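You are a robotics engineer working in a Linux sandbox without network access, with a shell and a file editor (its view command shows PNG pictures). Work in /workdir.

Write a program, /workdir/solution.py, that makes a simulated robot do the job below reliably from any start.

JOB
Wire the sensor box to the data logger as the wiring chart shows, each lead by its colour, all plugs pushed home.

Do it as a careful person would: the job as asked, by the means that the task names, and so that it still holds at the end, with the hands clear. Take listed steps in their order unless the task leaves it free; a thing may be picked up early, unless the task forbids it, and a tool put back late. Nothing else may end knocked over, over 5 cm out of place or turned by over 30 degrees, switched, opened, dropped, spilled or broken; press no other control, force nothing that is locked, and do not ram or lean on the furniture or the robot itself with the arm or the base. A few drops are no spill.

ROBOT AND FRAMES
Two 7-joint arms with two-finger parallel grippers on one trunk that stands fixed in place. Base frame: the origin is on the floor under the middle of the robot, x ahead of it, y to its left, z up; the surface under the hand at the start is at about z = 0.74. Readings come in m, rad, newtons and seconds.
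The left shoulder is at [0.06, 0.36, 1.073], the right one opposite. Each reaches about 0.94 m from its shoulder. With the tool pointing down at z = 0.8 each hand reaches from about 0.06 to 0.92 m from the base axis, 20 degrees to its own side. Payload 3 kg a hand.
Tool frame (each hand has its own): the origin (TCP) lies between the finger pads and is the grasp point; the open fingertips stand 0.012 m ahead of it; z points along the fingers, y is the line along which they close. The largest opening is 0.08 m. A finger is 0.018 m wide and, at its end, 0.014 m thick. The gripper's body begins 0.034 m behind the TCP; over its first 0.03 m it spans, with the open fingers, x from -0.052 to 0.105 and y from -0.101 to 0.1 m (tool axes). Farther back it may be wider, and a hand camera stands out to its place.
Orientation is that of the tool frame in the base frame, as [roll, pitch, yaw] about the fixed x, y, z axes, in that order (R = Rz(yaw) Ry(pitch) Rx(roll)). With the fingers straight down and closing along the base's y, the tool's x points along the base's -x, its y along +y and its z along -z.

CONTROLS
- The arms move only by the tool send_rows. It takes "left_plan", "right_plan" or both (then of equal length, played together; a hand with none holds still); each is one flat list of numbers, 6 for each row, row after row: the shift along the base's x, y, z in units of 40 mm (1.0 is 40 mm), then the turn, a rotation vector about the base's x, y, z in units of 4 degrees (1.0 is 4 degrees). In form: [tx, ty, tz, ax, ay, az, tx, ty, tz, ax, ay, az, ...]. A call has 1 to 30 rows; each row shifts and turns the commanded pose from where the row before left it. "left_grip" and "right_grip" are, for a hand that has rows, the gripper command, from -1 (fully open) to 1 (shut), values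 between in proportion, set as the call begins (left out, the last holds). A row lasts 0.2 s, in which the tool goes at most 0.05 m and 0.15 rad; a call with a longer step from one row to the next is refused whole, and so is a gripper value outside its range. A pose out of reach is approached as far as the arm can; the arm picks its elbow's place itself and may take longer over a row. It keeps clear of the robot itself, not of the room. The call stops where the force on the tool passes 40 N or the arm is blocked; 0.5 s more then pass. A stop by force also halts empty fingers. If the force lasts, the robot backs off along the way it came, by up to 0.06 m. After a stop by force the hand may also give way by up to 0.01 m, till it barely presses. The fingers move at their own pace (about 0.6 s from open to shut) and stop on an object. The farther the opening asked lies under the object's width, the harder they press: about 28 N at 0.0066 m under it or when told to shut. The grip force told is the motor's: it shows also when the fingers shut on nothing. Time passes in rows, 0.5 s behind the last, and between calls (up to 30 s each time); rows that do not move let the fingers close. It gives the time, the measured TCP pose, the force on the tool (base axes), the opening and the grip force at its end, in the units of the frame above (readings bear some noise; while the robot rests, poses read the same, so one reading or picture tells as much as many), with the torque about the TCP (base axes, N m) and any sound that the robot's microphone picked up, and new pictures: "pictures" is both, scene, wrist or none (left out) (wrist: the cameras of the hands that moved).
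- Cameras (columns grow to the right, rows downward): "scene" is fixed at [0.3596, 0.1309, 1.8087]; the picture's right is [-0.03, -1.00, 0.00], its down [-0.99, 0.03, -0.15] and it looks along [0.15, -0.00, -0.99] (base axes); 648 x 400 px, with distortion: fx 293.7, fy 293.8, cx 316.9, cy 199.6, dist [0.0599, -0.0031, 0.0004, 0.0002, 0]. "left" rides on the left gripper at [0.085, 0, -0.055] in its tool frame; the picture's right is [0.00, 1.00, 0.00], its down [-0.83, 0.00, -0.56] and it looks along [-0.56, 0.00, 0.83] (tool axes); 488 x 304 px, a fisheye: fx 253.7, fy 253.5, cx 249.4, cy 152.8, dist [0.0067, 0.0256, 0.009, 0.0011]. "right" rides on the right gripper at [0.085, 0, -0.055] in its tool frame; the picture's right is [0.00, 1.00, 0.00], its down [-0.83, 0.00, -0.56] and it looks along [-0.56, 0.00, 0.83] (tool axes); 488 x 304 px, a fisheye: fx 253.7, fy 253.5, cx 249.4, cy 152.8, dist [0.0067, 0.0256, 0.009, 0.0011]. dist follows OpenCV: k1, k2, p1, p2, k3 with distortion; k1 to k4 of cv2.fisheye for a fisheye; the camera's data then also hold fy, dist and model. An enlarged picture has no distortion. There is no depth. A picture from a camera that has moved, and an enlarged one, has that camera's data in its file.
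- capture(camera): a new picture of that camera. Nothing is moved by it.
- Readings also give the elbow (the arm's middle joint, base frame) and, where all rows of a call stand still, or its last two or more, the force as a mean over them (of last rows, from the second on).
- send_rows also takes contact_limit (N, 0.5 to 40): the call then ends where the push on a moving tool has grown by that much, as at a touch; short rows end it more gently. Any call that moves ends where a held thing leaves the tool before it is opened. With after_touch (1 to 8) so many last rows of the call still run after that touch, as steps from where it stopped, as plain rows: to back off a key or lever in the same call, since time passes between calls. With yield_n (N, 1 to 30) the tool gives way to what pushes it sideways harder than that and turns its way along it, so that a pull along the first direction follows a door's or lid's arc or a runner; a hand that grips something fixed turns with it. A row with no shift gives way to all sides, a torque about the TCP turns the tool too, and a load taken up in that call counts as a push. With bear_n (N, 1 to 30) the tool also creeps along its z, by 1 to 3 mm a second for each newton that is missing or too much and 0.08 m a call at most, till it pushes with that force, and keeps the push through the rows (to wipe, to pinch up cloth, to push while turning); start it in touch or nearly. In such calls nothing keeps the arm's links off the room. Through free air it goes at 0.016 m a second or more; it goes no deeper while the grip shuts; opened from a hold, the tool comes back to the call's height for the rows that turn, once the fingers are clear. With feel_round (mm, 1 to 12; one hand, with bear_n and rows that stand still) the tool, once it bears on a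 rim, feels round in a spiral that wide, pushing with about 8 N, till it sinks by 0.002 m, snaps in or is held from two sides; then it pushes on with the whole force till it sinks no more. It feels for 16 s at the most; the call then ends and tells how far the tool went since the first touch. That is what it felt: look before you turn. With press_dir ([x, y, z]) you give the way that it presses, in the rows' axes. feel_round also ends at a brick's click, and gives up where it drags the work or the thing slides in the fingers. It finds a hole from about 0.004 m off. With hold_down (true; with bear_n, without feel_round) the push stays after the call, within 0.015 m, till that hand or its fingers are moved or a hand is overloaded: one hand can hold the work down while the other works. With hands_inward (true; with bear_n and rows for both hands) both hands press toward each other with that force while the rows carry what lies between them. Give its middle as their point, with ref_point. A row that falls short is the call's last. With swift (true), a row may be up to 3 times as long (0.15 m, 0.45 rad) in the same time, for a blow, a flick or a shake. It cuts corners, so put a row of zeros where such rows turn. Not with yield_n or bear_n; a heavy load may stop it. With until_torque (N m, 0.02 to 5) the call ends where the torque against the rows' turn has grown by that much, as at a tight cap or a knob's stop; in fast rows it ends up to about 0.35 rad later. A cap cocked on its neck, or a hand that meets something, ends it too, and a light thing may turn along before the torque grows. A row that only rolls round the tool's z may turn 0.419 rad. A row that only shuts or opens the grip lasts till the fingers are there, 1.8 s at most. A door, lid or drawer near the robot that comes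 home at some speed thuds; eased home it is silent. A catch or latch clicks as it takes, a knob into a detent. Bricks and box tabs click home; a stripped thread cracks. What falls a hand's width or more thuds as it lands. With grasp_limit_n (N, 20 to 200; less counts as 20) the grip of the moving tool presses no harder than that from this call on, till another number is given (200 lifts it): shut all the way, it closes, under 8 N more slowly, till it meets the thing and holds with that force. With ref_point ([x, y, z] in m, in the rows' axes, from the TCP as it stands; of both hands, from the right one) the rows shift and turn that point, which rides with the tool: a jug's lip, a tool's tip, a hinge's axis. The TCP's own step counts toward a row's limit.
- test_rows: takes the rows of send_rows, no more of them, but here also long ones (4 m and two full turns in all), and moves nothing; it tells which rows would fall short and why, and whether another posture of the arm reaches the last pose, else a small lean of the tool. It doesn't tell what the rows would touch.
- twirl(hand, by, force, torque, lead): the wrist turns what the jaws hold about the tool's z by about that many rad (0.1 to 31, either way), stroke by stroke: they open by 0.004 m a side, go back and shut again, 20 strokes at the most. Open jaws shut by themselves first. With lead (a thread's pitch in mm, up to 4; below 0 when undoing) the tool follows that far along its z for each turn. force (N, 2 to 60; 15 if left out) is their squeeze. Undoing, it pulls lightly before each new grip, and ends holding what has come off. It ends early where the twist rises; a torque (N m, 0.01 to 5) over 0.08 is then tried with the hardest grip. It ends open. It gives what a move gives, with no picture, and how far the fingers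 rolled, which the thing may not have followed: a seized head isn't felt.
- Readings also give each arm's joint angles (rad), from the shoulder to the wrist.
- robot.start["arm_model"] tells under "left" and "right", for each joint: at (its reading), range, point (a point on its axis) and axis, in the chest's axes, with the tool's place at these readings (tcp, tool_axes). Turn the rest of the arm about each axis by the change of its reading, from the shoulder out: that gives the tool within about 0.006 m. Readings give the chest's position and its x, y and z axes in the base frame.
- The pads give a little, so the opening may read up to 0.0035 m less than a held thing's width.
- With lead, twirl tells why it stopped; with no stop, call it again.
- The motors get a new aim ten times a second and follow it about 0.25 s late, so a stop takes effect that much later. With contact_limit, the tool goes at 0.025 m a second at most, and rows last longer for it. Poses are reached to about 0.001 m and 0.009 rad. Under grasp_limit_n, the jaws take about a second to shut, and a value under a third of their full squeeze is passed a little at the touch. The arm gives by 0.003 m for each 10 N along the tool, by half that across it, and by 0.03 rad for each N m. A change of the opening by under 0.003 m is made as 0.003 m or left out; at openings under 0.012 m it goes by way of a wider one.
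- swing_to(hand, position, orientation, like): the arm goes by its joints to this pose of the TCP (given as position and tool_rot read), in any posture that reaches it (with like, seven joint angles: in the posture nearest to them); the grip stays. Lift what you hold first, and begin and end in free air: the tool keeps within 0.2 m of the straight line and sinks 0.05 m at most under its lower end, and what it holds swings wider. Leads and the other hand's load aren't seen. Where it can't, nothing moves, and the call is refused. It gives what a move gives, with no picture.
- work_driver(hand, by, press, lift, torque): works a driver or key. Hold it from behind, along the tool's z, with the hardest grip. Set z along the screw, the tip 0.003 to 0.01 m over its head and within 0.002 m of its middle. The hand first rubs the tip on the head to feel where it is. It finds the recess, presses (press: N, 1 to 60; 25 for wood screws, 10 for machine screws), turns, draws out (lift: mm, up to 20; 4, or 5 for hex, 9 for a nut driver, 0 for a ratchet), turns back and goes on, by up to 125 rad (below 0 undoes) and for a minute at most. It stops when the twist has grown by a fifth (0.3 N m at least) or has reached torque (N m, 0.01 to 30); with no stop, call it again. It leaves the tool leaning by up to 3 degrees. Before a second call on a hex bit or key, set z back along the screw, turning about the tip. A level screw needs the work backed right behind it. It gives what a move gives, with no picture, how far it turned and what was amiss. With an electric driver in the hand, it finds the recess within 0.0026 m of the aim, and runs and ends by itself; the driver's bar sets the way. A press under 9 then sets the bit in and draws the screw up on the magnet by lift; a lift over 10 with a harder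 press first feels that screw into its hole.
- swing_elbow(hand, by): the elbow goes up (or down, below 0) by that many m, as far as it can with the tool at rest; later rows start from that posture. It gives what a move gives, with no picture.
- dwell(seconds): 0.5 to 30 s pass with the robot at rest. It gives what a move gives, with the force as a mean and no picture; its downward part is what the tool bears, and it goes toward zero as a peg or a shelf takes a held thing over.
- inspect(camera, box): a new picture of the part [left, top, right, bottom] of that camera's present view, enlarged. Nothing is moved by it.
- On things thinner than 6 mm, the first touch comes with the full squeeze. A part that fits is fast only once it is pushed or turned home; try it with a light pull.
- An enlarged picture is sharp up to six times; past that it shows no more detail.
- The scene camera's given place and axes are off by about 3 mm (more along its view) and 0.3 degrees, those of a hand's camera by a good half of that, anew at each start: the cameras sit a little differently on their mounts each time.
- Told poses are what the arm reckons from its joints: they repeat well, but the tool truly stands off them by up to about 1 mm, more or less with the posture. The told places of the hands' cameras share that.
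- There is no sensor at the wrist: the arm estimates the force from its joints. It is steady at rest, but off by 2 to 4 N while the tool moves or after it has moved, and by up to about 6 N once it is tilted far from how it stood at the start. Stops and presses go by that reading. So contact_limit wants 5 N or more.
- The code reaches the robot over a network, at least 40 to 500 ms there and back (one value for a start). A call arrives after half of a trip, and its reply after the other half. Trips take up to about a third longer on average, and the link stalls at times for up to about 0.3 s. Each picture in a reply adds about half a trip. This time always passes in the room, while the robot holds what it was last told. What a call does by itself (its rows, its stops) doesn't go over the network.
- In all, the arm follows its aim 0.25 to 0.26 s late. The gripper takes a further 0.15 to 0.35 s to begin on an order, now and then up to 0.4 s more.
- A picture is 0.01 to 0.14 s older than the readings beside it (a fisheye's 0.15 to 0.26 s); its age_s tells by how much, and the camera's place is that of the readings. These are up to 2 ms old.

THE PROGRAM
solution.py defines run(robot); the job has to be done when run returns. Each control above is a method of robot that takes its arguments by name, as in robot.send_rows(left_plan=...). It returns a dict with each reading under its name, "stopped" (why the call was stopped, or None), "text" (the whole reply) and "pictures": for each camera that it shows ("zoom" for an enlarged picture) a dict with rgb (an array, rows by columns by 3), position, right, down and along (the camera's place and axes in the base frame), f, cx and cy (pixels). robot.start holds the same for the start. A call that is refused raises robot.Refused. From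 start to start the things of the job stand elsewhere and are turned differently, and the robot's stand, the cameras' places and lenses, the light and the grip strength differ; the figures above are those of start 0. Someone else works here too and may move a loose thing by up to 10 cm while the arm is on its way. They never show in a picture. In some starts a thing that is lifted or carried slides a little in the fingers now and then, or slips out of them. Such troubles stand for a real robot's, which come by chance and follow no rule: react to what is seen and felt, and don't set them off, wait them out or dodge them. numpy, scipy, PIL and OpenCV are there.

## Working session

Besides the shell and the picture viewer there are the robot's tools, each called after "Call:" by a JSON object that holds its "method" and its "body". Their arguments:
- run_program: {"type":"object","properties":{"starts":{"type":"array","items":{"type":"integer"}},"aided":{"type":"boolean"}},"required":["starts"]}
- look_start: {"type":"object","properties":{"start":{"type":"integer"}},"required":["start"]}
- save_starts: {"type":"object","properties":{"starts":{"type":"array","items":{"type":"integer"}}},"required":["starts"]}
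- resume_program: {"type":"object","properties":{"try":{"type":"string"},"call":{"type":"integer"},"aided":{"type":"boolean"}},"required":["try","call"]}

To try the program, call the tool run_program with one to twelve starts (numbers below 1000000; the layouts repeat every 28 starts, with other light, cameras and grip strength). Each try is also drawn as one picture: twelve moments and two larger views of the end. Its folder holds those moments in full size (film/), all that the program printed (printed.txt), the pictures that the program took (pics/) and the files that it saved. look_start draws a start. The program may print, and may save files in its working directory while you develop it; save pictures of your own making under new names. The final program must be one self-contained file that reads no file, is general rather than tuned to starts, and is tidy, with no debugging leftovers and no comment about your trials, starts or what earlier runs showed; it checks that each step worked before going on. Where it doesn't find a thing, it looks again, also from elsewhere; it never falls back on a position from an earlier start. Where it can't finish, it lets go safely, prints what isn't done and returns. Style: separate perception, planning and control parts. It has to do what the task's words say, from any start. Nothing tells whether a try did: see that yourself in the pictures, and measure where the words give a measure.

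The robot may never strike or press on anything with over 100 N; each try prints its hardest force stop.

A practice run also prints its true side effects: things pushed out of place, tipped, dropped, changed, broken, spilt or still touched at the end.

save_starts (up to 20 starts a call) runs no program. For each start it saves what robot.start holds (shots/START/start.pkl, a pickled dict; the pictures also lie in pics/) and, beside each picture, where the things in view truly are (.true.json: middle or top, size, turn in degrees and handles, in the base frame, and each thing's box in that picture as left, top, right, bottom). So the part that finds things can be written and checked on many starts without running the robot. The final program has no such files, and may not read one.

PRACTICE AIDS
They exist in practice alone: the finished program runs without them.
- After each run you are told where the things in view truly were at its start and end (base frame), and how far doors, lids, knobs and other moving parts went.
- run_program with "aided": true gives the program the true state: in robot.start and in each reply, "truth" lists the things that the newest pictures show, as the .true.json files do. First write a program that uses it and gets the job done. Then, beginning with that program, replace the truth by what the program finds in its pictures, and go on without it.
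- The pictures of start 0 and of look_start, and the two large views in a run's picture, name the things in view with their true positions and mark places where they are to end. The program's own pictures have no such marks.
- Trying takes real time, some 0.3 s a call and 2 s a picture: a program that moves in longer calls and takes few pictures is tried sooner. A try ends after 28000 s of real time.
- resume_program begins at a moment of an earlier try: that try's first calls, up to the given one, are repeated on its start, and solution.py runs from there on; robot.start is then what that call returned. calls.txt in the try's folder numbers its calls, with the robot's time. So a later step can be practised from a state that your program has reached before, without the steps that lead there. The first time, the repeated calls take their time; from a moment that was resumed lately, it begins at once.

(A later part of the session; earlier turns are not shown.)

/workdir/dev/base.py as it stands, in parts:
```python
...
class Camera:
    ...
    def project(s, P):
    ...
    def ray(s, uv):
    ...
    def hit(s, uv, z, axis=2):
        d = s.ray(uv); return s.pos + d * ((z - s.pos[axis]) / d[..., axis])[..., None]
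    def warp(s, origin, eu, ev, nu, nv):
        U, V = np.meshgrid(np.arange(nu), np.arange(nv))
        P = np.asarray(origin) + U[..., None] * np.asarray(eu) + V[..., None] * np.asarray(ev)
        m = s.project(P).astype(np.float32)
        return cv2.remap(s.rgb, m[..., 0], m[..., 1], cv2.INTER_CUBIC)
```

Call:
{"method": "run_program", "body": {"starts": [0]}}

```text
start 0: the program ran to its end; ended at 10 s after 18 calls; force stops 0; side effects: none; picture: runs/004_start0/film.png
truly, at the start (base frame, m): red lead middle [0.472, 0.093, 0.743]; red plug middle [0.461, 0.352, 0.747], turned -91.0 degrees; red plug middle [0.483, -0.165, 0.747], turned -84.0 degrees; yellow lead middle [0.333, 0.119, 0.743]; yellow plug middle [0.328, 0.377, 0.747], turned -90.0 degrees; yellow plug middle [0.338, -0.14, 0.747], turned -85.0 degrees; white lead middle [0.423, 0.089, 0.743]; white plug middle [0.421, 0.347, 0.747], turned -70.0 degrees; white plug middle [0.425, -0.17, 0.747], turned -86.0 degrees; green lead middle [0.521, 0.035, 0.743]; green plug middle [0.51, 0.293, 0.747], turned -74.0 degrees; green plug middle [0.532, -0.224, 0.747], turned -80.0 degrees; blue lead middle [0.37, 0.075, 0.743]; blue plug middle [0.366, 0.333, 0.747], turned -82.0 degrees; blue plug middle [0.374, -0.184, 0.747], turned -83.0 degrees; coil condenser middle [0.55, 0.473, 0.819], turned -180.0 degrees
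truly, at the end (base frame, m): red lead middle [0.472, 0.093, 0.743]; red plug middle [0.461, 0.352, 0.747], turned -91.0 degrees; red plug middle [0.483, -0.165, 0.747], turned -84.0 degrees; yellow lead middle [0.333, 0.119, 0.743]; yellow plug middle [0.328, 0.377, 0.747], turned -90.0 degrees; yellow plug middle [0.338, -0.14, 0.747], turned -85.0 degrees; white lead middle [0.423, 0.089, 0.743]; white plug middle [0.421, 0.347, 0.747], turned -70.0 degrees; white plug middle [0.425, -0.17, 0.747], turned -86.0 degrees; green lead middle [0.521, 0.035, 0.743]; green plug middle [0.51, 0.293, 0.747], turned -74.0 degrees; green plug middle [0.532, -0.224, 0.747], turned -80.0 degrees; blue lead middle [0.37, 0.075, 0.743]; blue plug middle [0.366, 0.333, 0.747], turned -82.0 degrees; blue plug middle [0.374, -0.184, 0.747], turned -83.0 degrees; dropping funnel middle [0.43, 0.469, 0.808], turned -180.0 degrees
['Refused', 'start']
go left [0.5   0.225 0.92 ] err [-0.7  0.2  0.1] [-0.19 -0.04  0.  ] F [-0.1, 0.8, 0.5] w 0.0802 None 2.2
go right [ 0.5  -0.05  0.92] err [-0.7 -0.3  0. ] [-0.08  0.13  0.17] F [-0.6, -0.9, -1.8] w 0.0802 None 2.2
clock: 2.2
left_position: [0.4993, 0.2252, 0.9201]
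left_tool_rot: [-3.138, 0.437, -3.14]
left_ft_force: [-0.1, 0.8, 0.5]
left_wrist_torque: [-0.23, -0.02, -0.08]
left_gripper_width: 0.0802
left_grasp_force: 0.1
left_joint angles: [-0.257, -0.051, 0.44, 2.71, -0.88, 0.072, 1.054]
left_elbow: [0.1259, 0.3408, 1.3919]
right_position: [0.4993, -0.0503, 0.92]
right_tool_rot: [-3.14, 0.434, -3.138]
right_ft_force: [-0.6, -0.9, -1.8]
right_wrist_torque: [0.09, -0.26, 0.22]
right_gripper_width: 0.0802
right_grasp_force: 0.0
right_joint angles: [0.522, 0.133, 0.066, 2.426, -0.86, 0.323, 1.37]
right_elbow: [0.164, -0.2939, 1.375]
left joints allow a turn about the tool's z of: [4.712, -1.047]
right joints allow a turn about the tool's z of: [0.698, -5.061]
chest position: [-0.0001, 0.0, 1.0731]
chest axes: [[1.0, 0.0, 0.0], [0.0, 1.0, 0.0], [0.0, 0.0, 1.0]]
4.27 times; it has an f, cx and cy of its own
{'position': array([0.3991, 0.2254, 0.9341]), 'right': array([ 8.0e-04,  1.0e+00, -1.6e-03]), 'down': array([0.5123, 0.001 , 0.8588]), 'along': array([ 0.8588, -0.0014, -0.5123]), 'f': 1082.6, 'cx': 807.3, 'cy': 257.7, 'age_s': 0.236, 'rgb': (488, 488, 3)}
dict_keys(['stopped', 'text', '4.27 times; it has an f, cx and cy of its own', 'pictures'])
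go left [0.53  0.225 0.83 ] err [ 0.7 -0.9  0. ] [-0.08 -0.04  0.05] F [-2.4, -1.1, -0.4] w 0.0802 None 5.0
go right [ 0.53 -0.05  0.83] err [0.2 0.4 0.2] [ 0.29 -0.21  0.04] F [-0.6, -0.5, -1.5] w 0.0802 None 5.0
go left [0.46 0.33 0.86] err [-0.9  0.6 -0.6] [ 0.09  0.23 -0.44] F [0.6, -0.2, -1.8] w 0.0802 None 7.9
go right [ 0.47 -0.16  0.86] err [-0.4 -0.7 -0.6] [-0.32 -0.11 -0.09] F [1.0, 0.4, -0.4] w 0.0802 None 7.9
```

```bash
cd /workdir; ls -R runs/004_start0 | head -80; cat runs/004_start0/calls.txt
```

```text
runs/004_start0:
a_left.pkl
a_left.png
a_right.pkl
a_right.png
az_left.pkl
az_left.png
az_right.pkl
az_right.png
b_left.pkl
b_left.png
b_right.pkl
b_right.png
bz_left.pkl
bz_left.png
bz_right.pkl
bz_right.png
c_left.pkl
c_left.png
c_right.pkl
c_right.png
calls.txt
cz_left.pkl
cz_left.png
cz_right.pkl
cz_right.png
film
film.png
pics
printed.txt
s.pkl
s.png
solution.py
sz.pkl
sz.png

runs/004_start0/film:
00_0s.png
01_0s.png
02_5s.png
03_5s.png
04_5s.png
05_5s.png
06_9s.png
07_9s.png
08_9s.png
09_9s.png
10_10s.png
11_10s.png

runs/004_start0/pics:
000_left.json
000_left.png
000_right.json
000_right.png
000_scene.json
000_scene.png
002_left.json
002_left.png
003_zoom.json
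003_zoom.png
004_right.json
004_right.png
005_zoom.json
005_zoom.png
006_zoom.json
006_zoom.png
009_left.json
009_left.png
010_zoom.json
010_zoom.png
011_right.json
011_right.png
012_zoom.json
012_zoom.png
014_left.json
014_left.png
015_zoom.json
015_zoom.png
016_right.json
1 2.2 s send_rows
2 2.4 s capture
3 2.7 s inspect
4 3.0 s capture
5 3.3 s inspect
6 3.6 s inspect
7 5.0 s send_rows
8 5.2 s capture
9 5.5 s inspect
10 5.8 s capture
11 6.1 s inspect
12 7.9 s send_rows
13 8.1 s capture
14 8.4 s inspect
15 8.7 s capture
16 9.0 s inspect
17 9.3 s capture
18 9.6 s inspect
```

```bash
cd /workdir; cat > dev/mont.py <<'E'
import sys,cv2,numpy as np
out,cols=sys.argv[1],int(sys.argv[2]); fs=sys.argv[3:]
ims=[cv2.imread(f) for f in fs]
H=max(i.shape[0] for i in ims); W=max(i.shape[1] for i in ims)
T=[]
for f,i in zip(fs,ims):
    t=np.zeros((H,W,3),np.uint8); t[:i.shape[0],:i.shape[1]]=i
    cv2.putText(t,f.split('/')[-1][:-4],(3,14),0,0.45,(0,255,255),1); T.append(t)
while len(T)%cols: T.append(np.zeros((H,W,3),np.uint8))
cv2.imwrite(out,np.vstack([np.hstack(T[k:k+cols]) for k in range(0,len(T),cols)]))
print([i.shape for i in ims])
E
d=runs/004_start0; python3 dev/mont.py v/m.png 3 $d/a_left.png $d/az_left.png $d/b_left.png $d/a_right.png $d/az_right.png $d/b_right.png $d/bz_left.png $d/bz_right.png $d/c_left.png $d/cz_left.png $d/cz_right.png $d/c_right.png
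```

```text
[(304, 488, 3), (488, 488, 3), (304, 488, 3), (304, 488, 3), (488, 488, 3), (304, 488, 3), (488, 488, 3), (488, 488, 3), (304, 488, 3), (488, 488, 3), (488, 488, 3), (304, 488, 3)]
```

View /workdir/v/m.png

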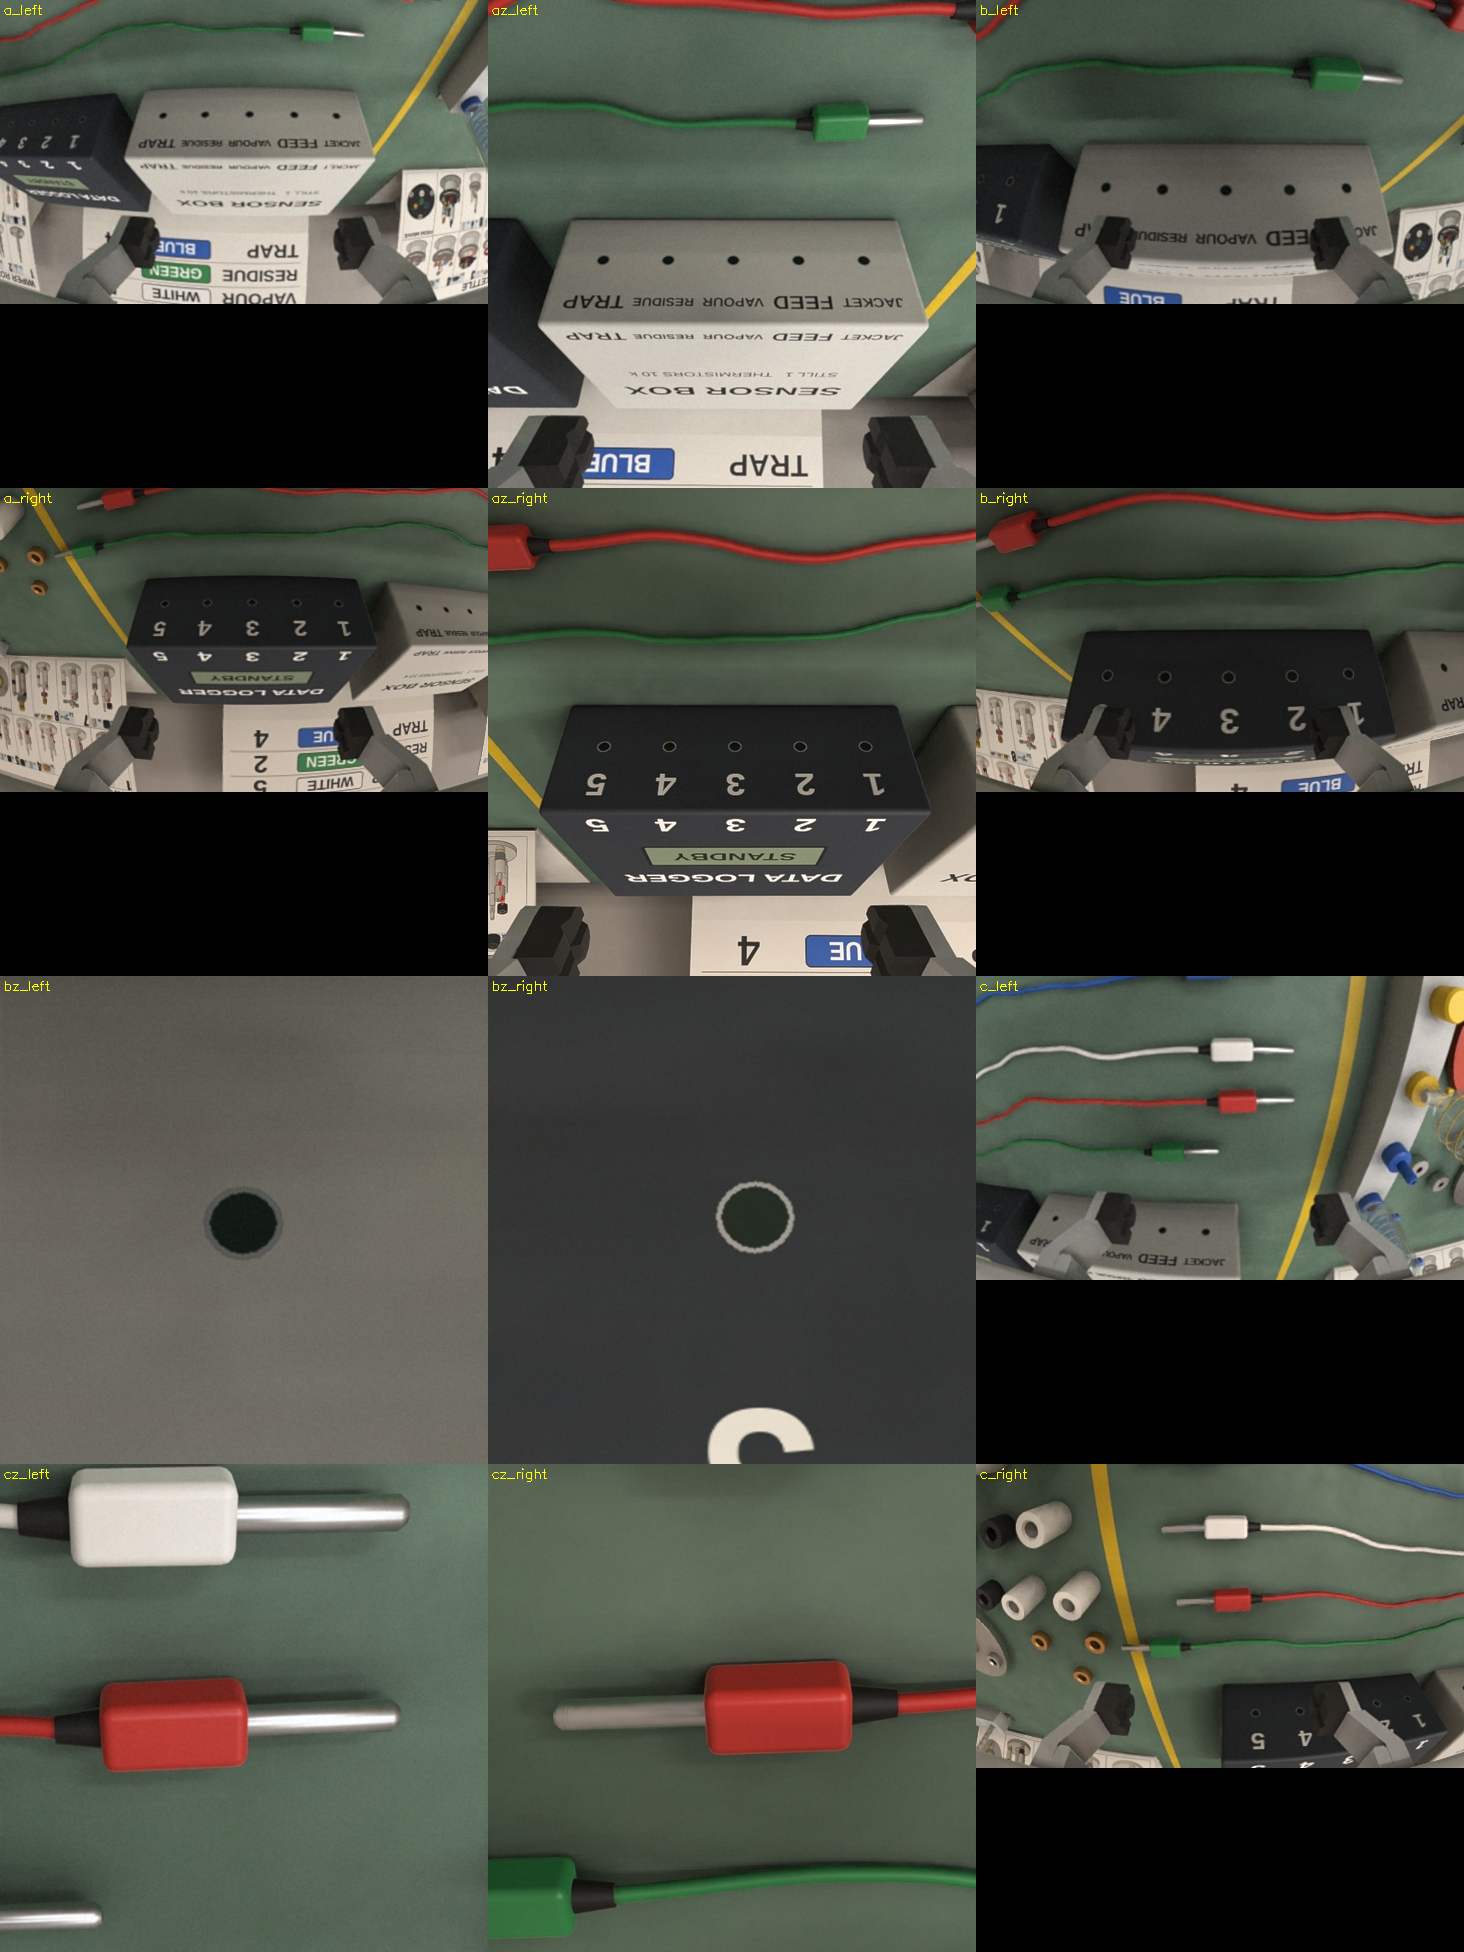

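View /workdir/runs/004_start0/film.png

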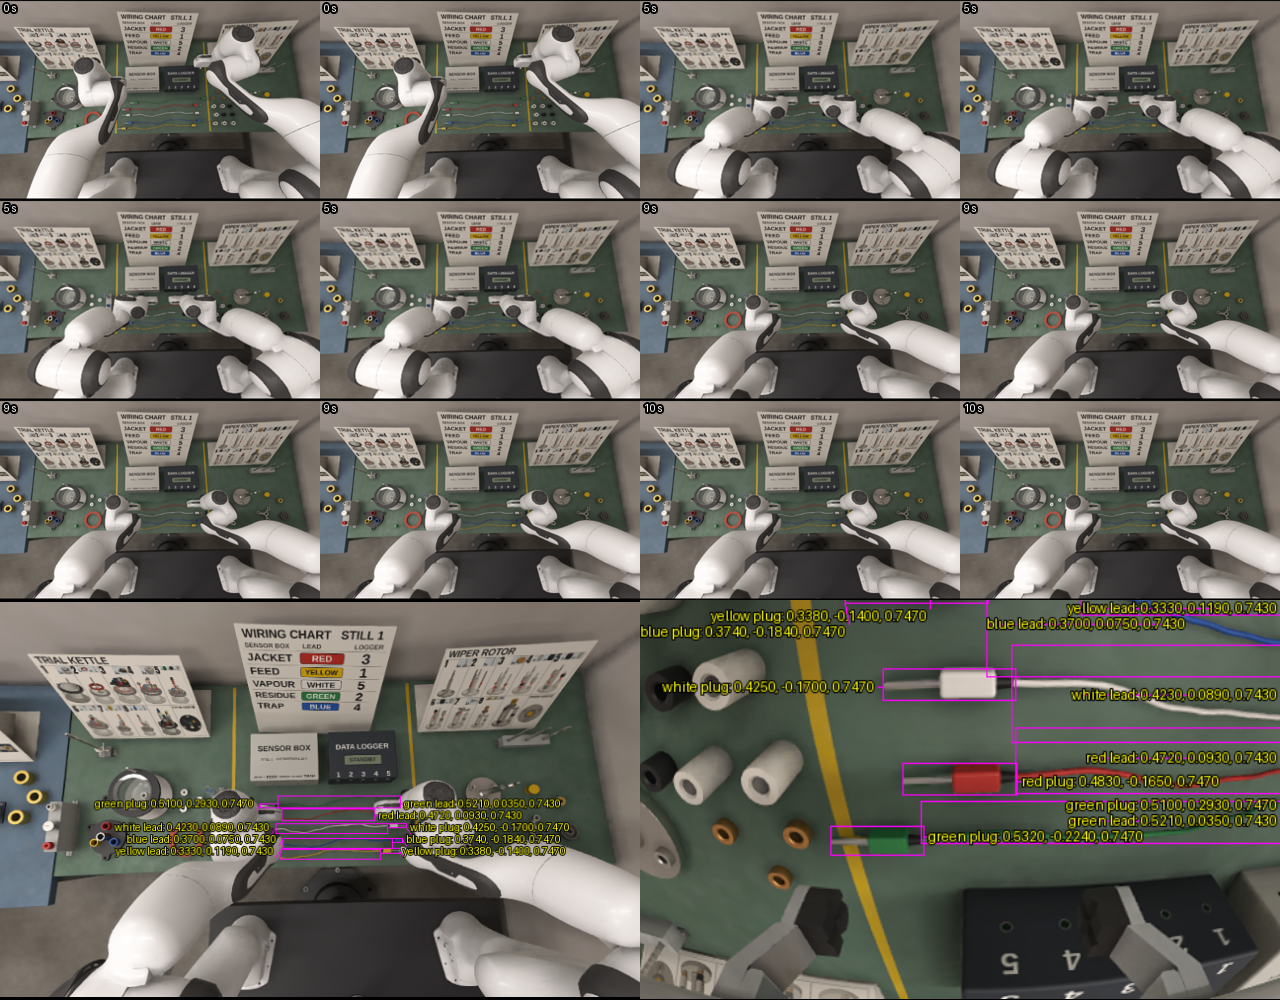

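```bash
cd /workdir; cat > dev/m1.py <<'E'
import sys; sys.path.insert(0,'dev')
from base import *
d='runs/004_start0/'
def L(n): return Camera(pickle.load(open(d+n+'.pkl','rb'))[0])
def tri(rs):
    A=np.zeros((3,3));b=np.zeros(3)
    for p,r in rs:
        M=np.eye(3)-np.outer(r,r);A+=M;b+=M@p
    return np.linalg.solve(A,b)
a=L('az_left');b=L('bz_left');ar=L('az_right');br=L('bz_right')
print(a.fx,b.fx,a.cx,a.cy,b.cx,b.cy)
P=tri([(a.pos,a.ray([733-488,260])),(b.pos,b.ray([243,1222-976]))]);print(P)
Q=tri([(ar.pos,ar.ray([734.5-488,746-488])),(br.pos,br.ray([755-488,1217-976]))]);print(Q)
for u in (603,668,733,798,863.5): print(a.hit([u-488,260],P[0],0))
for u in (603.5,669,734.5,800,865): print(ar.hit([u-488,746-488],Q[0],0))
print('corners',a.hit([570-488,219],P[0],0),a.hit([897-488,220],P[0],0),a.hit([538-488,324],P[0],0),a.hit([928-488,325],P[0],0))
print('foot',a.hit([570-488,219],0.74),ar.hit([572-488,706-488],0.74))
print('corners',ar.hit([572-488,706-488],Q[0],0),ar.hit([898-488,706-488],Q[0],0),ar.hit([540-488,811-488],Q[0],0),ar.hit([930-488,811-488],Q[0],0))
print('ring',b.hit([204,246],P[0],0)-b.hit([283,246],P[0],0),b.hit([210,246],P[0],0)-b.hit([277,246],P[0],0))
ims=[]
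for n,c0 in (('cz_left',(0.461,0.352)),('cz_right',(0.483,-0.165))):
    c=L(n)
    im=c.warp([c0[0]+0.06,c0[1]+.05,0.747],[0,-.0002,0],[-.0002,0,0],500,600)[:,:,::-1].copy()
    for k in range(0,600,50): cv2.line(im,(k,0),(k,600),(255,255,0) if k!=250 else (0,0,255),1); cv2.line(im,(0,k),(600,k),(255,255,0) if k!=300 else (0,0,255),1)
    ims.append(im)
cv2.imwrite('v/m.png',np.hstack(ims))
E
python3 dev/m1.py
```

```text
364.0 1467.2 244.6 315.5 240.2 28.9
[0.58724302 0.22529723 0.77907872]
[ 0.5846185  -0.04800106  0.78001804]
[0.58724302 0.13910212 0.77918242]
[0.58724302 0.18216266 0.77913153]
[0.58724302 0.225206   0.77908066]
[0.58724302 0.26823217 0.77902982]
[0.58724302 0.31157194 0.7789786 ]
[ 0.5846185  -0.13416402  0.7801381 ]
[ 0.5846185  -0.09121043  0.78007937]
[ 0.5846185  -0.04822134  0.7800206 ]
[ 0.5846185  -0.00519669  0.77996178]
[0.5846185  0.03753472 0.77990336]
corners [0.58724302 0.10856147 0.74165256] [0.58724302 0.34211203 0.7424036 ] [0.58724302 0.1094597  0.82790498] [0.58724302 0.34077255 0.82825963]
foot [0.58885862 0.10755817 0.74      ] [ 0.58838864 -0.16517887  0.74      ]
corners [ 0.5846185  -0.16291945  0.74385759] [0.5846185  0.06785973 0.74346144] [ 0.5846185  -0.16262868  0.82915081] [0.5846185  0.0664605  0.82894557]
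ring [ 0.00000000e+00 -9.02542143e-03 -6.12365456e-05] [ 0.00000000e+00 -7.65447134e-03 -5.19347918e-05]
```

View /workdir/v/m.png

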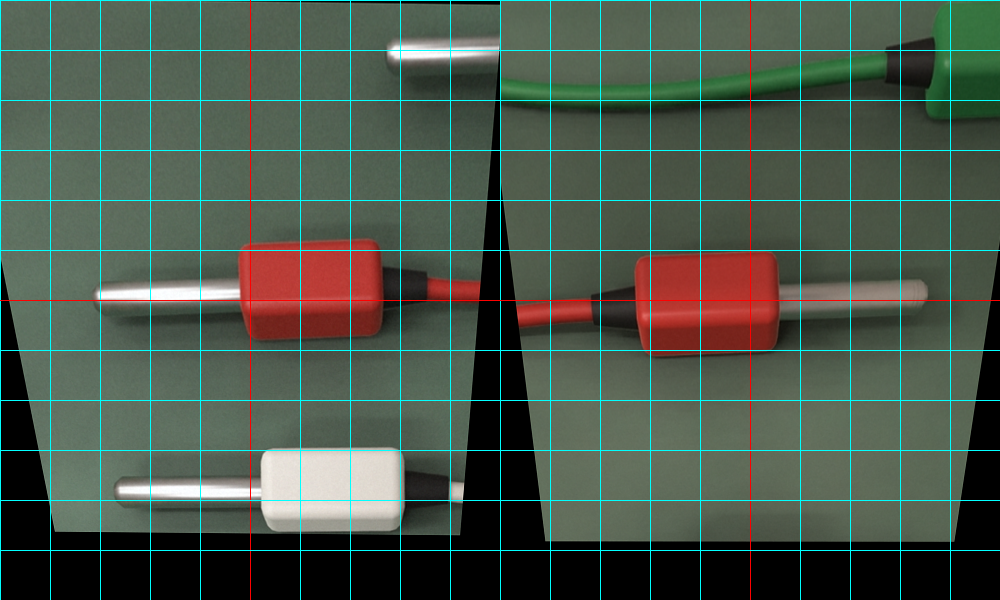

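```bash
cd /workdir; cat > dev/ctl.py <<'E'

def tool(head, tilt):
    a = np.array([np.cos(np.radians(head)), np.sin(np.radians(head)), 0]); up = np.array([0, 0, 1.]); s, c = np.sin(np.radians(tilt)), np.cos(np.radians(tilt))
    z = a * s - up * c; x = a * c + up * s
    return np.stack([x, np.cross(z, x), z], 1)
class Rig:
    def __init__(s, robot):
        s.robot = robot; s.last = dict(robot.start); s.n = 0; s.log = []
    def pose(s, h):
        return np.array(s.last[h + '_position']), Rot.from_euler('xyz', s.last[h + '_tool_rot']).as_matrix()
    def take(s, r):
        s.last.update(r); return r
    def rows(s, h, p, R, n):
        p0, R0 = s.pose(h); d = np.asarray(p) - p0; w = Rot.from_matrix(R @ R0.T).as_rotvec()
        return list(np.tile(np.r_[d / 0.04, np.degrees(w) / 4] / n, n))
    def need(s, h, p, R, step, turn):
        p0, R0 = s.pose(h)
        return max(1, int(np.ceil(np.linalg.norm(np.asarray(p) - p0) / step)), int(np.ceil(Rot.from_matrix(R @ R0.T).magnitude() / turn)))
    def go(s, step=0.04, turn=0.13, still=0, **kw):
        goals = {h: kw.pop(h) for h in ('left', 'right') if h in kw}
        n = max(s.need(h, *g, step, turn) for h, g in goals.items())
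        r = s.take(s.robot.send_rows(**{h + '_plan': [float(v) for v in s.rows(h, *g, n)] + [0.] * 6 * still for h, g in goals.items()}, **kw))
        for h, g in goals.items():
            p, R = s.pose(h)
            print('go', h, np.round(g[0], 4), 'err', np.round((p - g[0]) * 1e3, 1), np.round(np.degrees(Rot.from_matrix(R @ g[1].T).as_rotvec()), 2), 'F', r[h + '_ft_force'], 'w', r[h + '_gripper_width'], r[h+'_grasp_force'], 'q', np.round(r[h + '_joint angles'],2), r['stopped'], r['clock'], [l for l in r['text'].split('\n') if not l.startswith(('left', 'right', 'chest', 'clock'))] or '')
        return r
    def grip(s, h, w, n=1, **kw):
        r = s.take(s.robot.send_rows(**{h + '_plan': [0.] * 6 * n, h + '_grip': 1 - w / 0.04}, **kw))
        print('grip', h, w, r[h + '_gripper_width'], r[h + '_grasp_force'], r[h + '_ft_force'], r[h + '_position'], r['stopped'], r['clock'])
    def shot(s, name, cam, box=None):
        r = s.robot.capture(camera=cam) if box is None else s.robot.inspect(camera=cam, box=[int(b) for b in box])
        p = r['pictures'][cam if box is None else 'zoom']
        pickle.dump((p, {k: v for k, v in s.last.items() if k not in ('pictures',)}), open(f'{name}.pkl', 'wb'))
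        cv2.imwrite(f'{name}.png', p['rgb'][:, :, ::-1])
        return Camera(p)
    def now(s, cam):
        c = Camera(START[cam])
        if cam == 'scene': return c
        p0, R0 = START[cam + '_pose']; p, R = s.pose(cam); D = R @ R0.T
        c.pos = p + D @ (c.pos - p0); c.R = c.R @ D.T
        return c
    def zoom(s, name, cam, P, half):
        u, v = s.now(cam).project(P)
        return s.shot(name, cam, [max(0, u - half), max(0, v - half), min(487 if cam != 'scene' else 647, u + half), min(303 if cam != 'scene' else 399, v + half)])
START = {}
def setup(robot):
    g = Rig(robot)
    st = robot.start
    for c in ('left', 'right', 'scene'):
        START[c] = st['pictures'][c] if c in st.get('pictures', {}) else robot.capture(camera=c)['pictures'][c]
    for c in ('left', 'right'): START[c + '_pose'] = g.pose(c)
    return g
E
cat dev/base.py dev/ctl.py > solution.py; cat >> solution.py <<'E'
def run(robot):
    g = setup(robot)
    T = 32
    g.go(left=([0.421, 0.334, 0.92], tool(90, T)), right=([0.50, -0.25, 0.95], tool(-90, 0)), left_grip=0.4)
    g.go(left=([0.421, 0.334, 0.81], tool(90, T)))
    g.shot('a0', 'left')
    g.zoom('a1', 'left', [0.421, 0.347, 0.747], 70)
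    g.go(left=([0.421, 0.334, 0.77], tool(90, T)))
    g.go(left=([0.421, 0.334, 0.745], tool(90, T)), contact_limit=5, step=0.002)
    p, R = g.pose('left')
    g.go(left=([0.421, 0.334, p[2] + 0.002], tool(90, T)))
    g.zoom('a2', 'left', [0.421, 0.347, 0.747], 100)
    g.grip('left', 0)
    g.zoom('a3', 'left', [0.421, 0.347, 0.747], 100)
    g.zoom('a4', 'scene', [0.421, 0.3, 0.8], 50)
    h = g.pose('left')[0][2] - 0.747
    g.go(left=([0.421, 0.334, 0.80], tool(90, T)))
    g.go(left=([0.45, 0.26, 0.80], tool(45, T)))
    g.go(left=([0.47, 0.225, 0.78 + h], tool(0, T)))
    g.shot('b0', 'left')
    g.shot('b1', 'scene')
    g.go(left=([0.53, 0.225, 0.78 + h], tool(0, T)), right=([0.50, 0.02, 0.86], tool(-90, -25)))
    g.shot('c0', 'left')
    g.zoom('c1', 'left', [0.56, 0.225, 0.78], 100)
    g.shot('c2', 'right')
    g.zoom('c3', 'right', [0.55, 0.225, 0.8], 70)
    g.zoom('c4', 'right', [0.57, 0.225, 0.78], 40)
E
```

```text
(no output)
```

Call:
{"method": "run_program", "body": {"starts": [0]}}

```text
start 0: the program ran to its end; ended at 22 s after 22 calls; force stops 0; side effects: white lead a is still touched; picture: runs/005_start0/film.png
truly, at the start (base frame, m): red lead middle [0.472, 0.093, 0.743]; red plug middle [0.461, 0.352, 0.747], turned -91.0 degrees; red plug middle [0.483, -0.165, 0.747], turned -84.0 degrees; yellow lead middle [0.333, 0.119, 0.743]; yellow plug middle [0.328, 0.377, 0.747], turned -90.0 degrees; yellow plug middle [0.338, -0.14, 0.747], turned -85.0 degrees; white lead middle [0.423, 0.089, 0.743]; white plug middle [0.421, 0.347, 0.747], turned -70.0 degrees; white plug middle [0.425, -0.17, 0.747], turned -86.0 degrees; green lead middle [0.521, 0.035, 0.743]; green plug middle [0.51, 0.293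, 0.747], turned -74.0 degrees; green plug middle [0.532, -0.224, 0.747], turned -80.0 degrees; blue lead middle [0.37, 0.075, 0.743]; blue plug middle [0.366, 0.333, 0.747], turned -82.0 degrees; blue plug middle [0.374, -0.184, 0.747], turned -83.0 degrees; coil condenser middle [0.55, 0.473, 0.819], turned -180.0 degrees
truly, at the end (base frame, m): red lead middle [0.472, 0.093, 0.743]; red plug middle [0.461, 0.352, 0.747], turned -91.0 degrees; yellow lead middle [0.333, 0.119, 0.743]; yellow plug middle [0.328, 0.377, 0.747], turned -90.0 degrees; white lead middle [0.417, 0.077, 0.75]; white plug middle [0.542, 0.226, 0.78], turned 142.0 degrees; green lead middle [0.521, 0.035, 0.743]; green plug middle [0.51, 0.293, 0.747], turned -74.0 degrees; blue lead middle [0.369, 0.075, 0.743]; blue plug middle [0.366, 0.333, 0.747], turned -73.0 degrees; vacuum nozzle middle [0.49, 0.469, 0.788], turned -90.0 degrees; coil condenser middle [0.55, 0.473, 0.819], turned -180.0 degrees; funnel stopper middle [0.37, 0.469, 0.779], turned -90.0 degrees; long roller middle [0.469, -0.277, 0.758], turned -90.0 degrees; thumb nut middle [0.535, 0.541, 0.748], turned -90.0 degrees; thrust ring middle [0.53, -0.285, 0.744], turned -90.0 degrees
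go left [0.421 0.334 0.92 ] err [0.1 0.  0.7] [ 0.2   0.22 -0.25] F [1.8, 1.7, -0.4] w 0.0236 0.1 q [ 0.09 -0.18  0.18  2.72 -0.68  0.89 -0.8 ] None 3.2 
go right [ 0.5  -0.25  0.95] err [-0.1  0.2 -0.5] [-0.    0.21  0.27] F [0.2, 0.9, -0.1] w 0.0802 0.0 q [ 0.18 -0.09  0.06  2.52  0.01  0.71 -1.34] None 3.2 
go left [0.421 0.334 0.81 ] err [-0.7 -0.3  0.3] [-0.03 -0.17  0.02] F [-0.1, 1.9, 1.0] w 0.0236 0.1 q [ 0.06  0.18  0.15  2.67 -1.    0.7  -0.46] None 4.5 
go left [0.421 0.334 0.77 ] err [ 0.5 -0.5 -0.4] [ 0.03 -0.02  0.17] F [1.9, -0.6, 1.5] w 0.0236 0.0 q [ 0.07  0.32  0.12  2.61 -1.11  0.66 -0.33] None 6.2 
go left [0.421 0.334 0.745] err [ 0.7 -0.3 10.3] [-0.09  0.03  0.09] F [1.4, -0.3, 0.2] w 0.0236 0.0 q [ 0.08  0.37  0.1   2.59 -1.15  0.65 -0.29] stopped in row 10 (left hand): the force on the tool changed by as much as was asked; the commanded pose now lies on the row's line, as far along as the tool got 8.9 ["stopped in row 10 (left hand): the force on the tool changed by as much as was asked; the commanded pose now lies on the row's line, as far along as the tool got"]
go left [0.421  0.334  0.7573] err [-0.5 -0.4 -0.1] [-0.09 -0.02  0.17] F [2.0, 0.0, -0.5] w 0.0236 0.1 q [ 0.08  0.36  0.11  2.59 -1.15  0.65 -0.3 ] None 9.8 
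grip left 0 0.0133 27.8 [2.0, -0.2, -0.4] [0.4205, 0.3336, 0.7571] None 11.4
go left [0.421 0.334 0.8  ] err [0.1 1.1 0.3] [-0.09 -0.03  0.17] F [1.4, -1.7, -0.6] w 0.0133 28.1 q [ 0.06  0.21  0.14  2.65 -1.02  0.69 -0.43] None 13.1 
go left [0.45 0.26 0.8 ] err [-0.3 -0.6  0.1] [ 0.1  -0.35 -0.19] F [-0.8, 1.7, -0.6] w 0.0133 27.9 q [ 0.14  0.24  0.16  2.62 -1.6   0.53 -0.54] None 15.2 
go left [0.47   0.225  0.7901] err [1.  0.4 0.3] [0.08 0.09 0.05] F [-1.1, 0.8, 0.0] w 0.0133 27.3 q [ 0.05  0.33  0.2   2.49 -2.46  0.29 -0.49] None 17.2 
go left [0.53   0.225  0.7901] err [-1.1  0.2  0.2] [0.08 0.09 0.05] F [-1.1, 1.3, -0.1] w 0.0133 27.7 q [ 0.06  0.43  0.14  2.32 -2.38  0.22 -0.62] None 20.1 
go right [0.5  0.02 0.86] err [-0.4  0.4 -0.3] [-0.19  0.19 -0.1 ] F [-1.0, 0.9, 0.3] w 0.0802 0.0 q [ 0.33  0.4   0.38  2.24  0.66  0.32 -1.52] None 20.1
```

```bash
cd /workdir; d=runs/005_start0; python3 dev/mont.py v/m.png 3 $d/{a1,a2,a3,a4,c1,c3,c4,a0,b0,c0,c2}.png
```

```text
[(488, 488, 3), (488, 488, 3), (488, 488, 3), (398, 648, 3), (488, 488, 3), (488, 488, 3), (488, 488, 3), (304, 488, 3), (304, 488, 3), (304, 488, 3), (304, 488, 3)]
```

View /workdir/v/m.png

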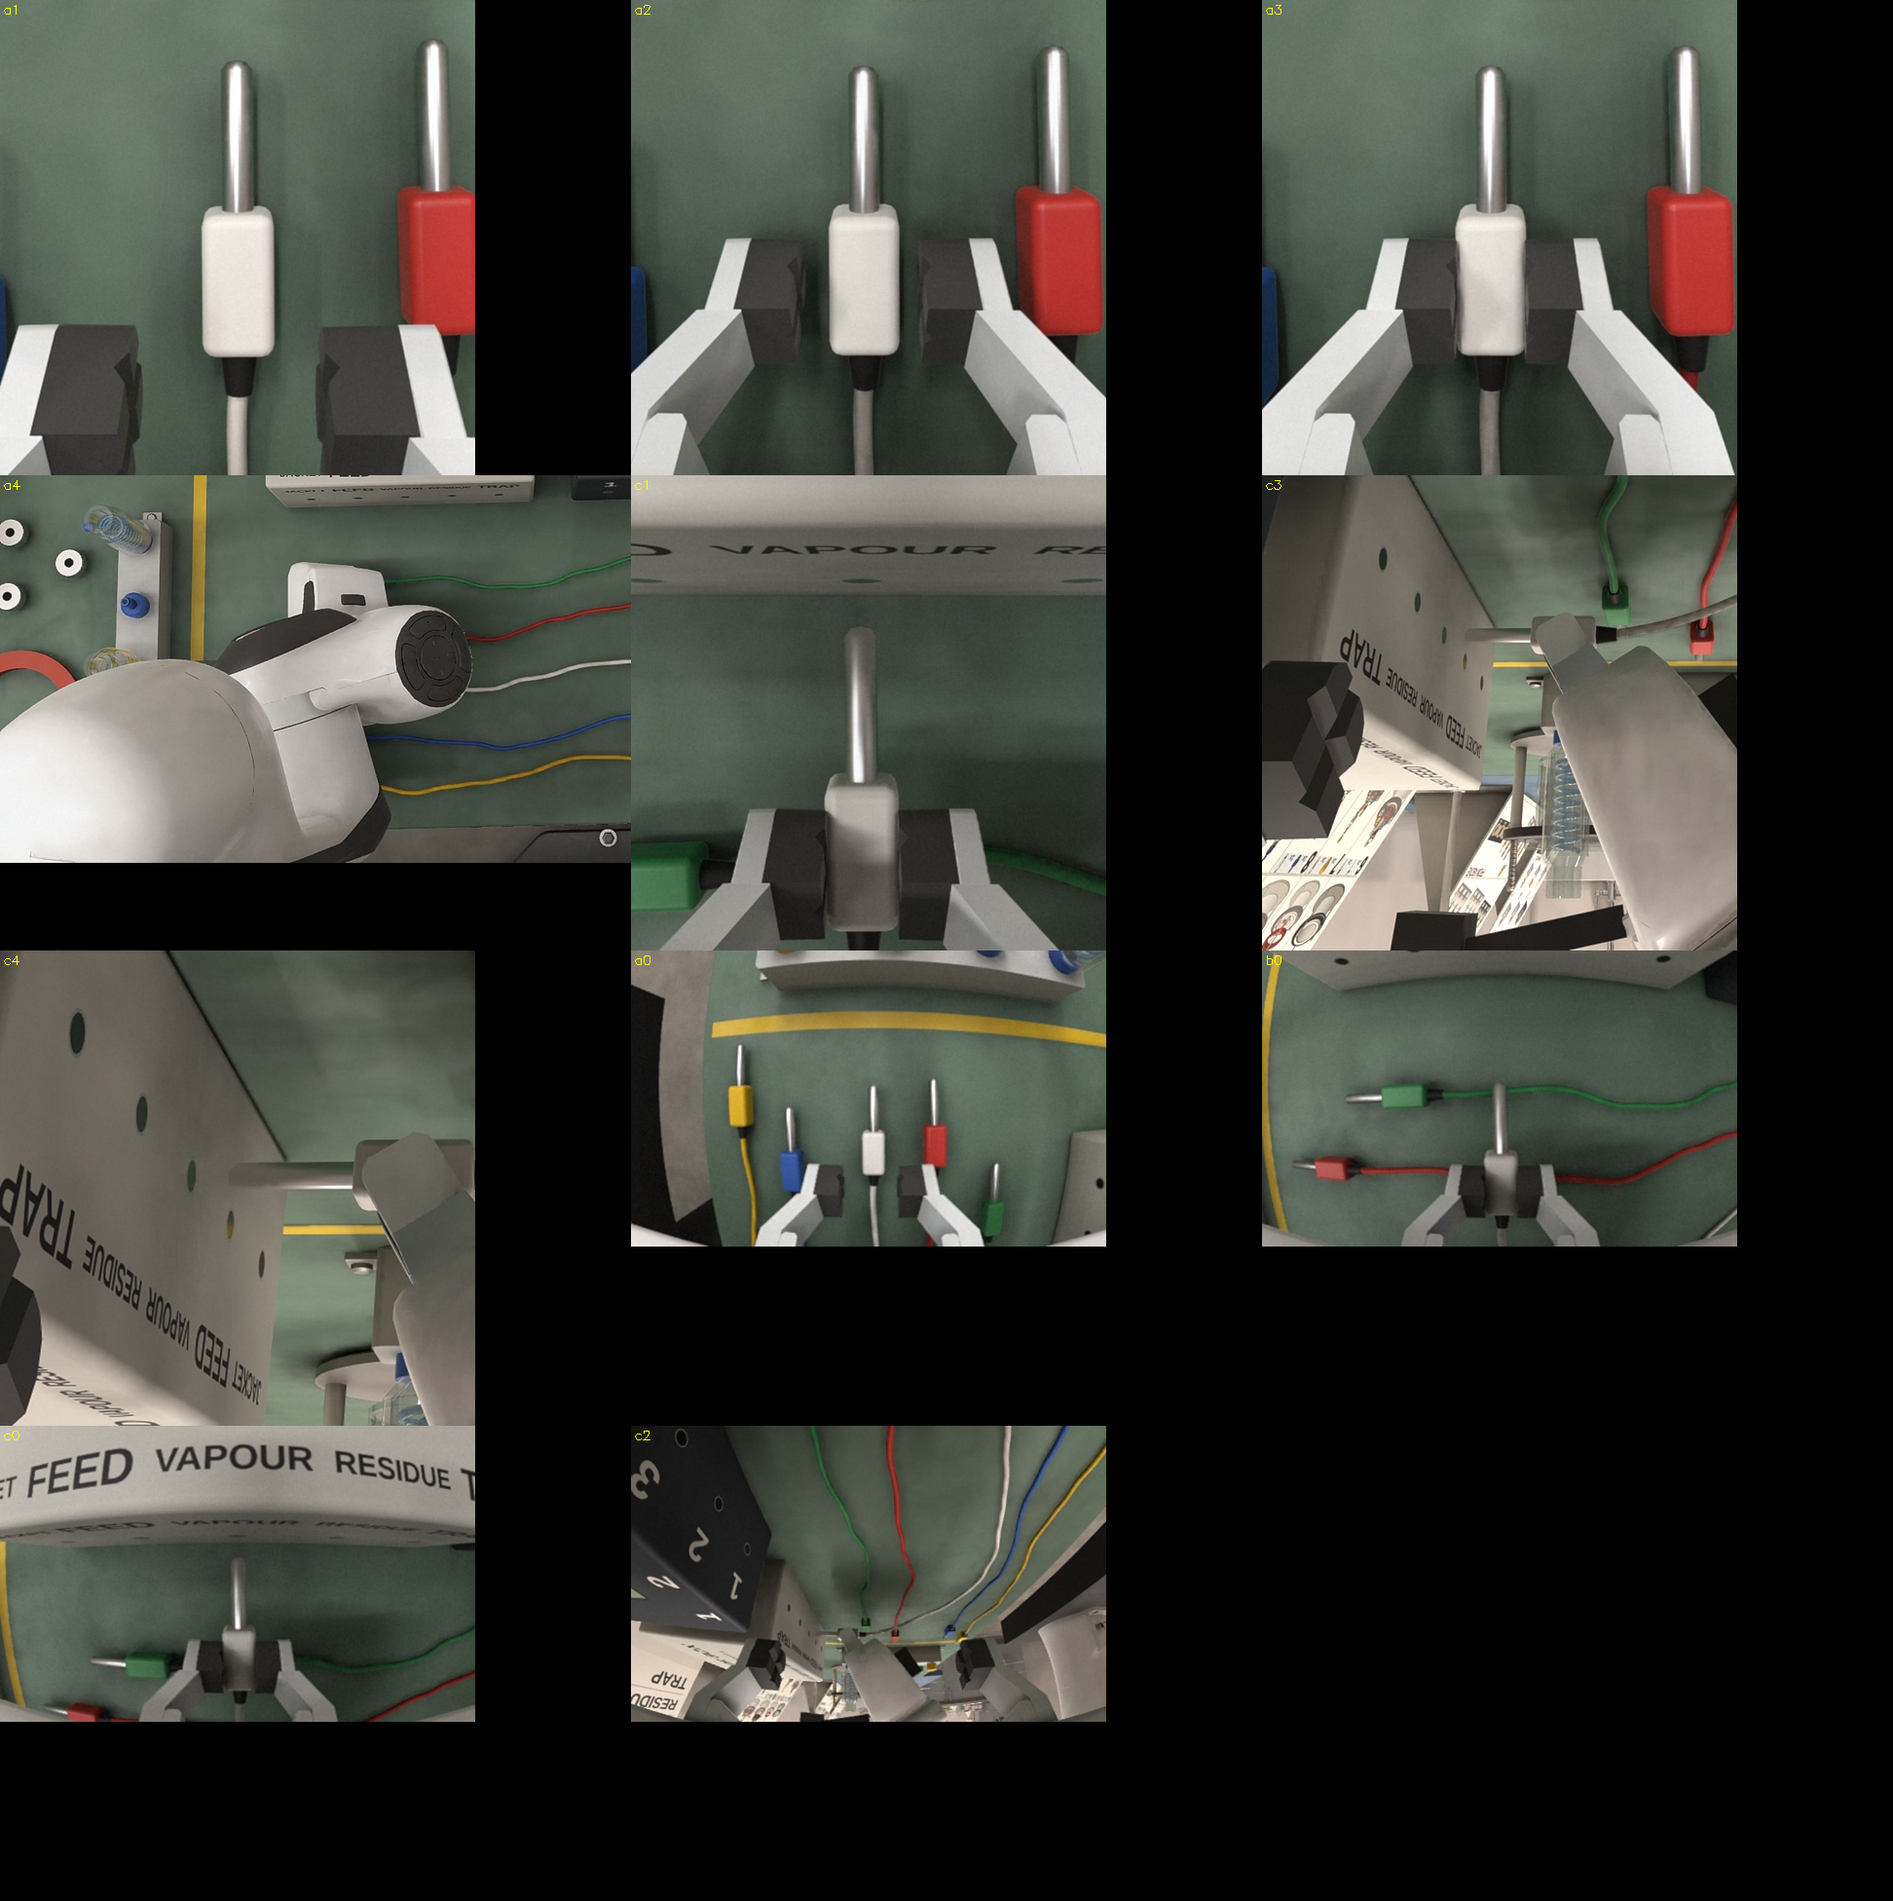

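```bash
cd /workdir; cat dev/base.py dev/ctl.py > solution.py; cat >> solution.py <<'E'
def run(robot):
    print(robot.start.keys())
    g = Rig(robot)
    g.take(robot.dwell(seconds=0.5))
    for c in ('left', 'right'):
        START[c] = robot.capture(camera=c)['pictures'][c]; START[c + '_pose'] = g.pose(c)
    T = 32
    for x in np.arange(0.536, 0.5761, 0.004):
        r = g.go(left=([x, 0.225, 0.7901], tool(0, T)), step=0.002, still=2)
        if r['stopped']: break
    g.zoom('d1', 'right', [0.57, 0.225, 0.79], 40)
    g.shot('d2', 'left')
    p, R = g.pose('left')
    g.go(left=(p - [0.002, 0, 0], R))
    g.grip('left', 0.022)
    p, R = g.pose('left')
    g.go(left=(p - R[:, 2] * 0.04 - [0.02, 0, 0], R))
    g.zoom('d3', 'left', [0.57, 0.225, 0.78], 60)
    g.zoom('d4', 'right', [0.57, 0.225, 0.79], 40)
    g.go(left=([0.45, 0.28, 0.86], tool(0, 0)), right=([0.45, 0.0, 0.86], tool(-90, -35)))
    g.zoom('d5', 'right', [0.47, 0.28, 0.90], 80)
    g.shot('d6', 'scene')
E
```

```text
(no output)
```

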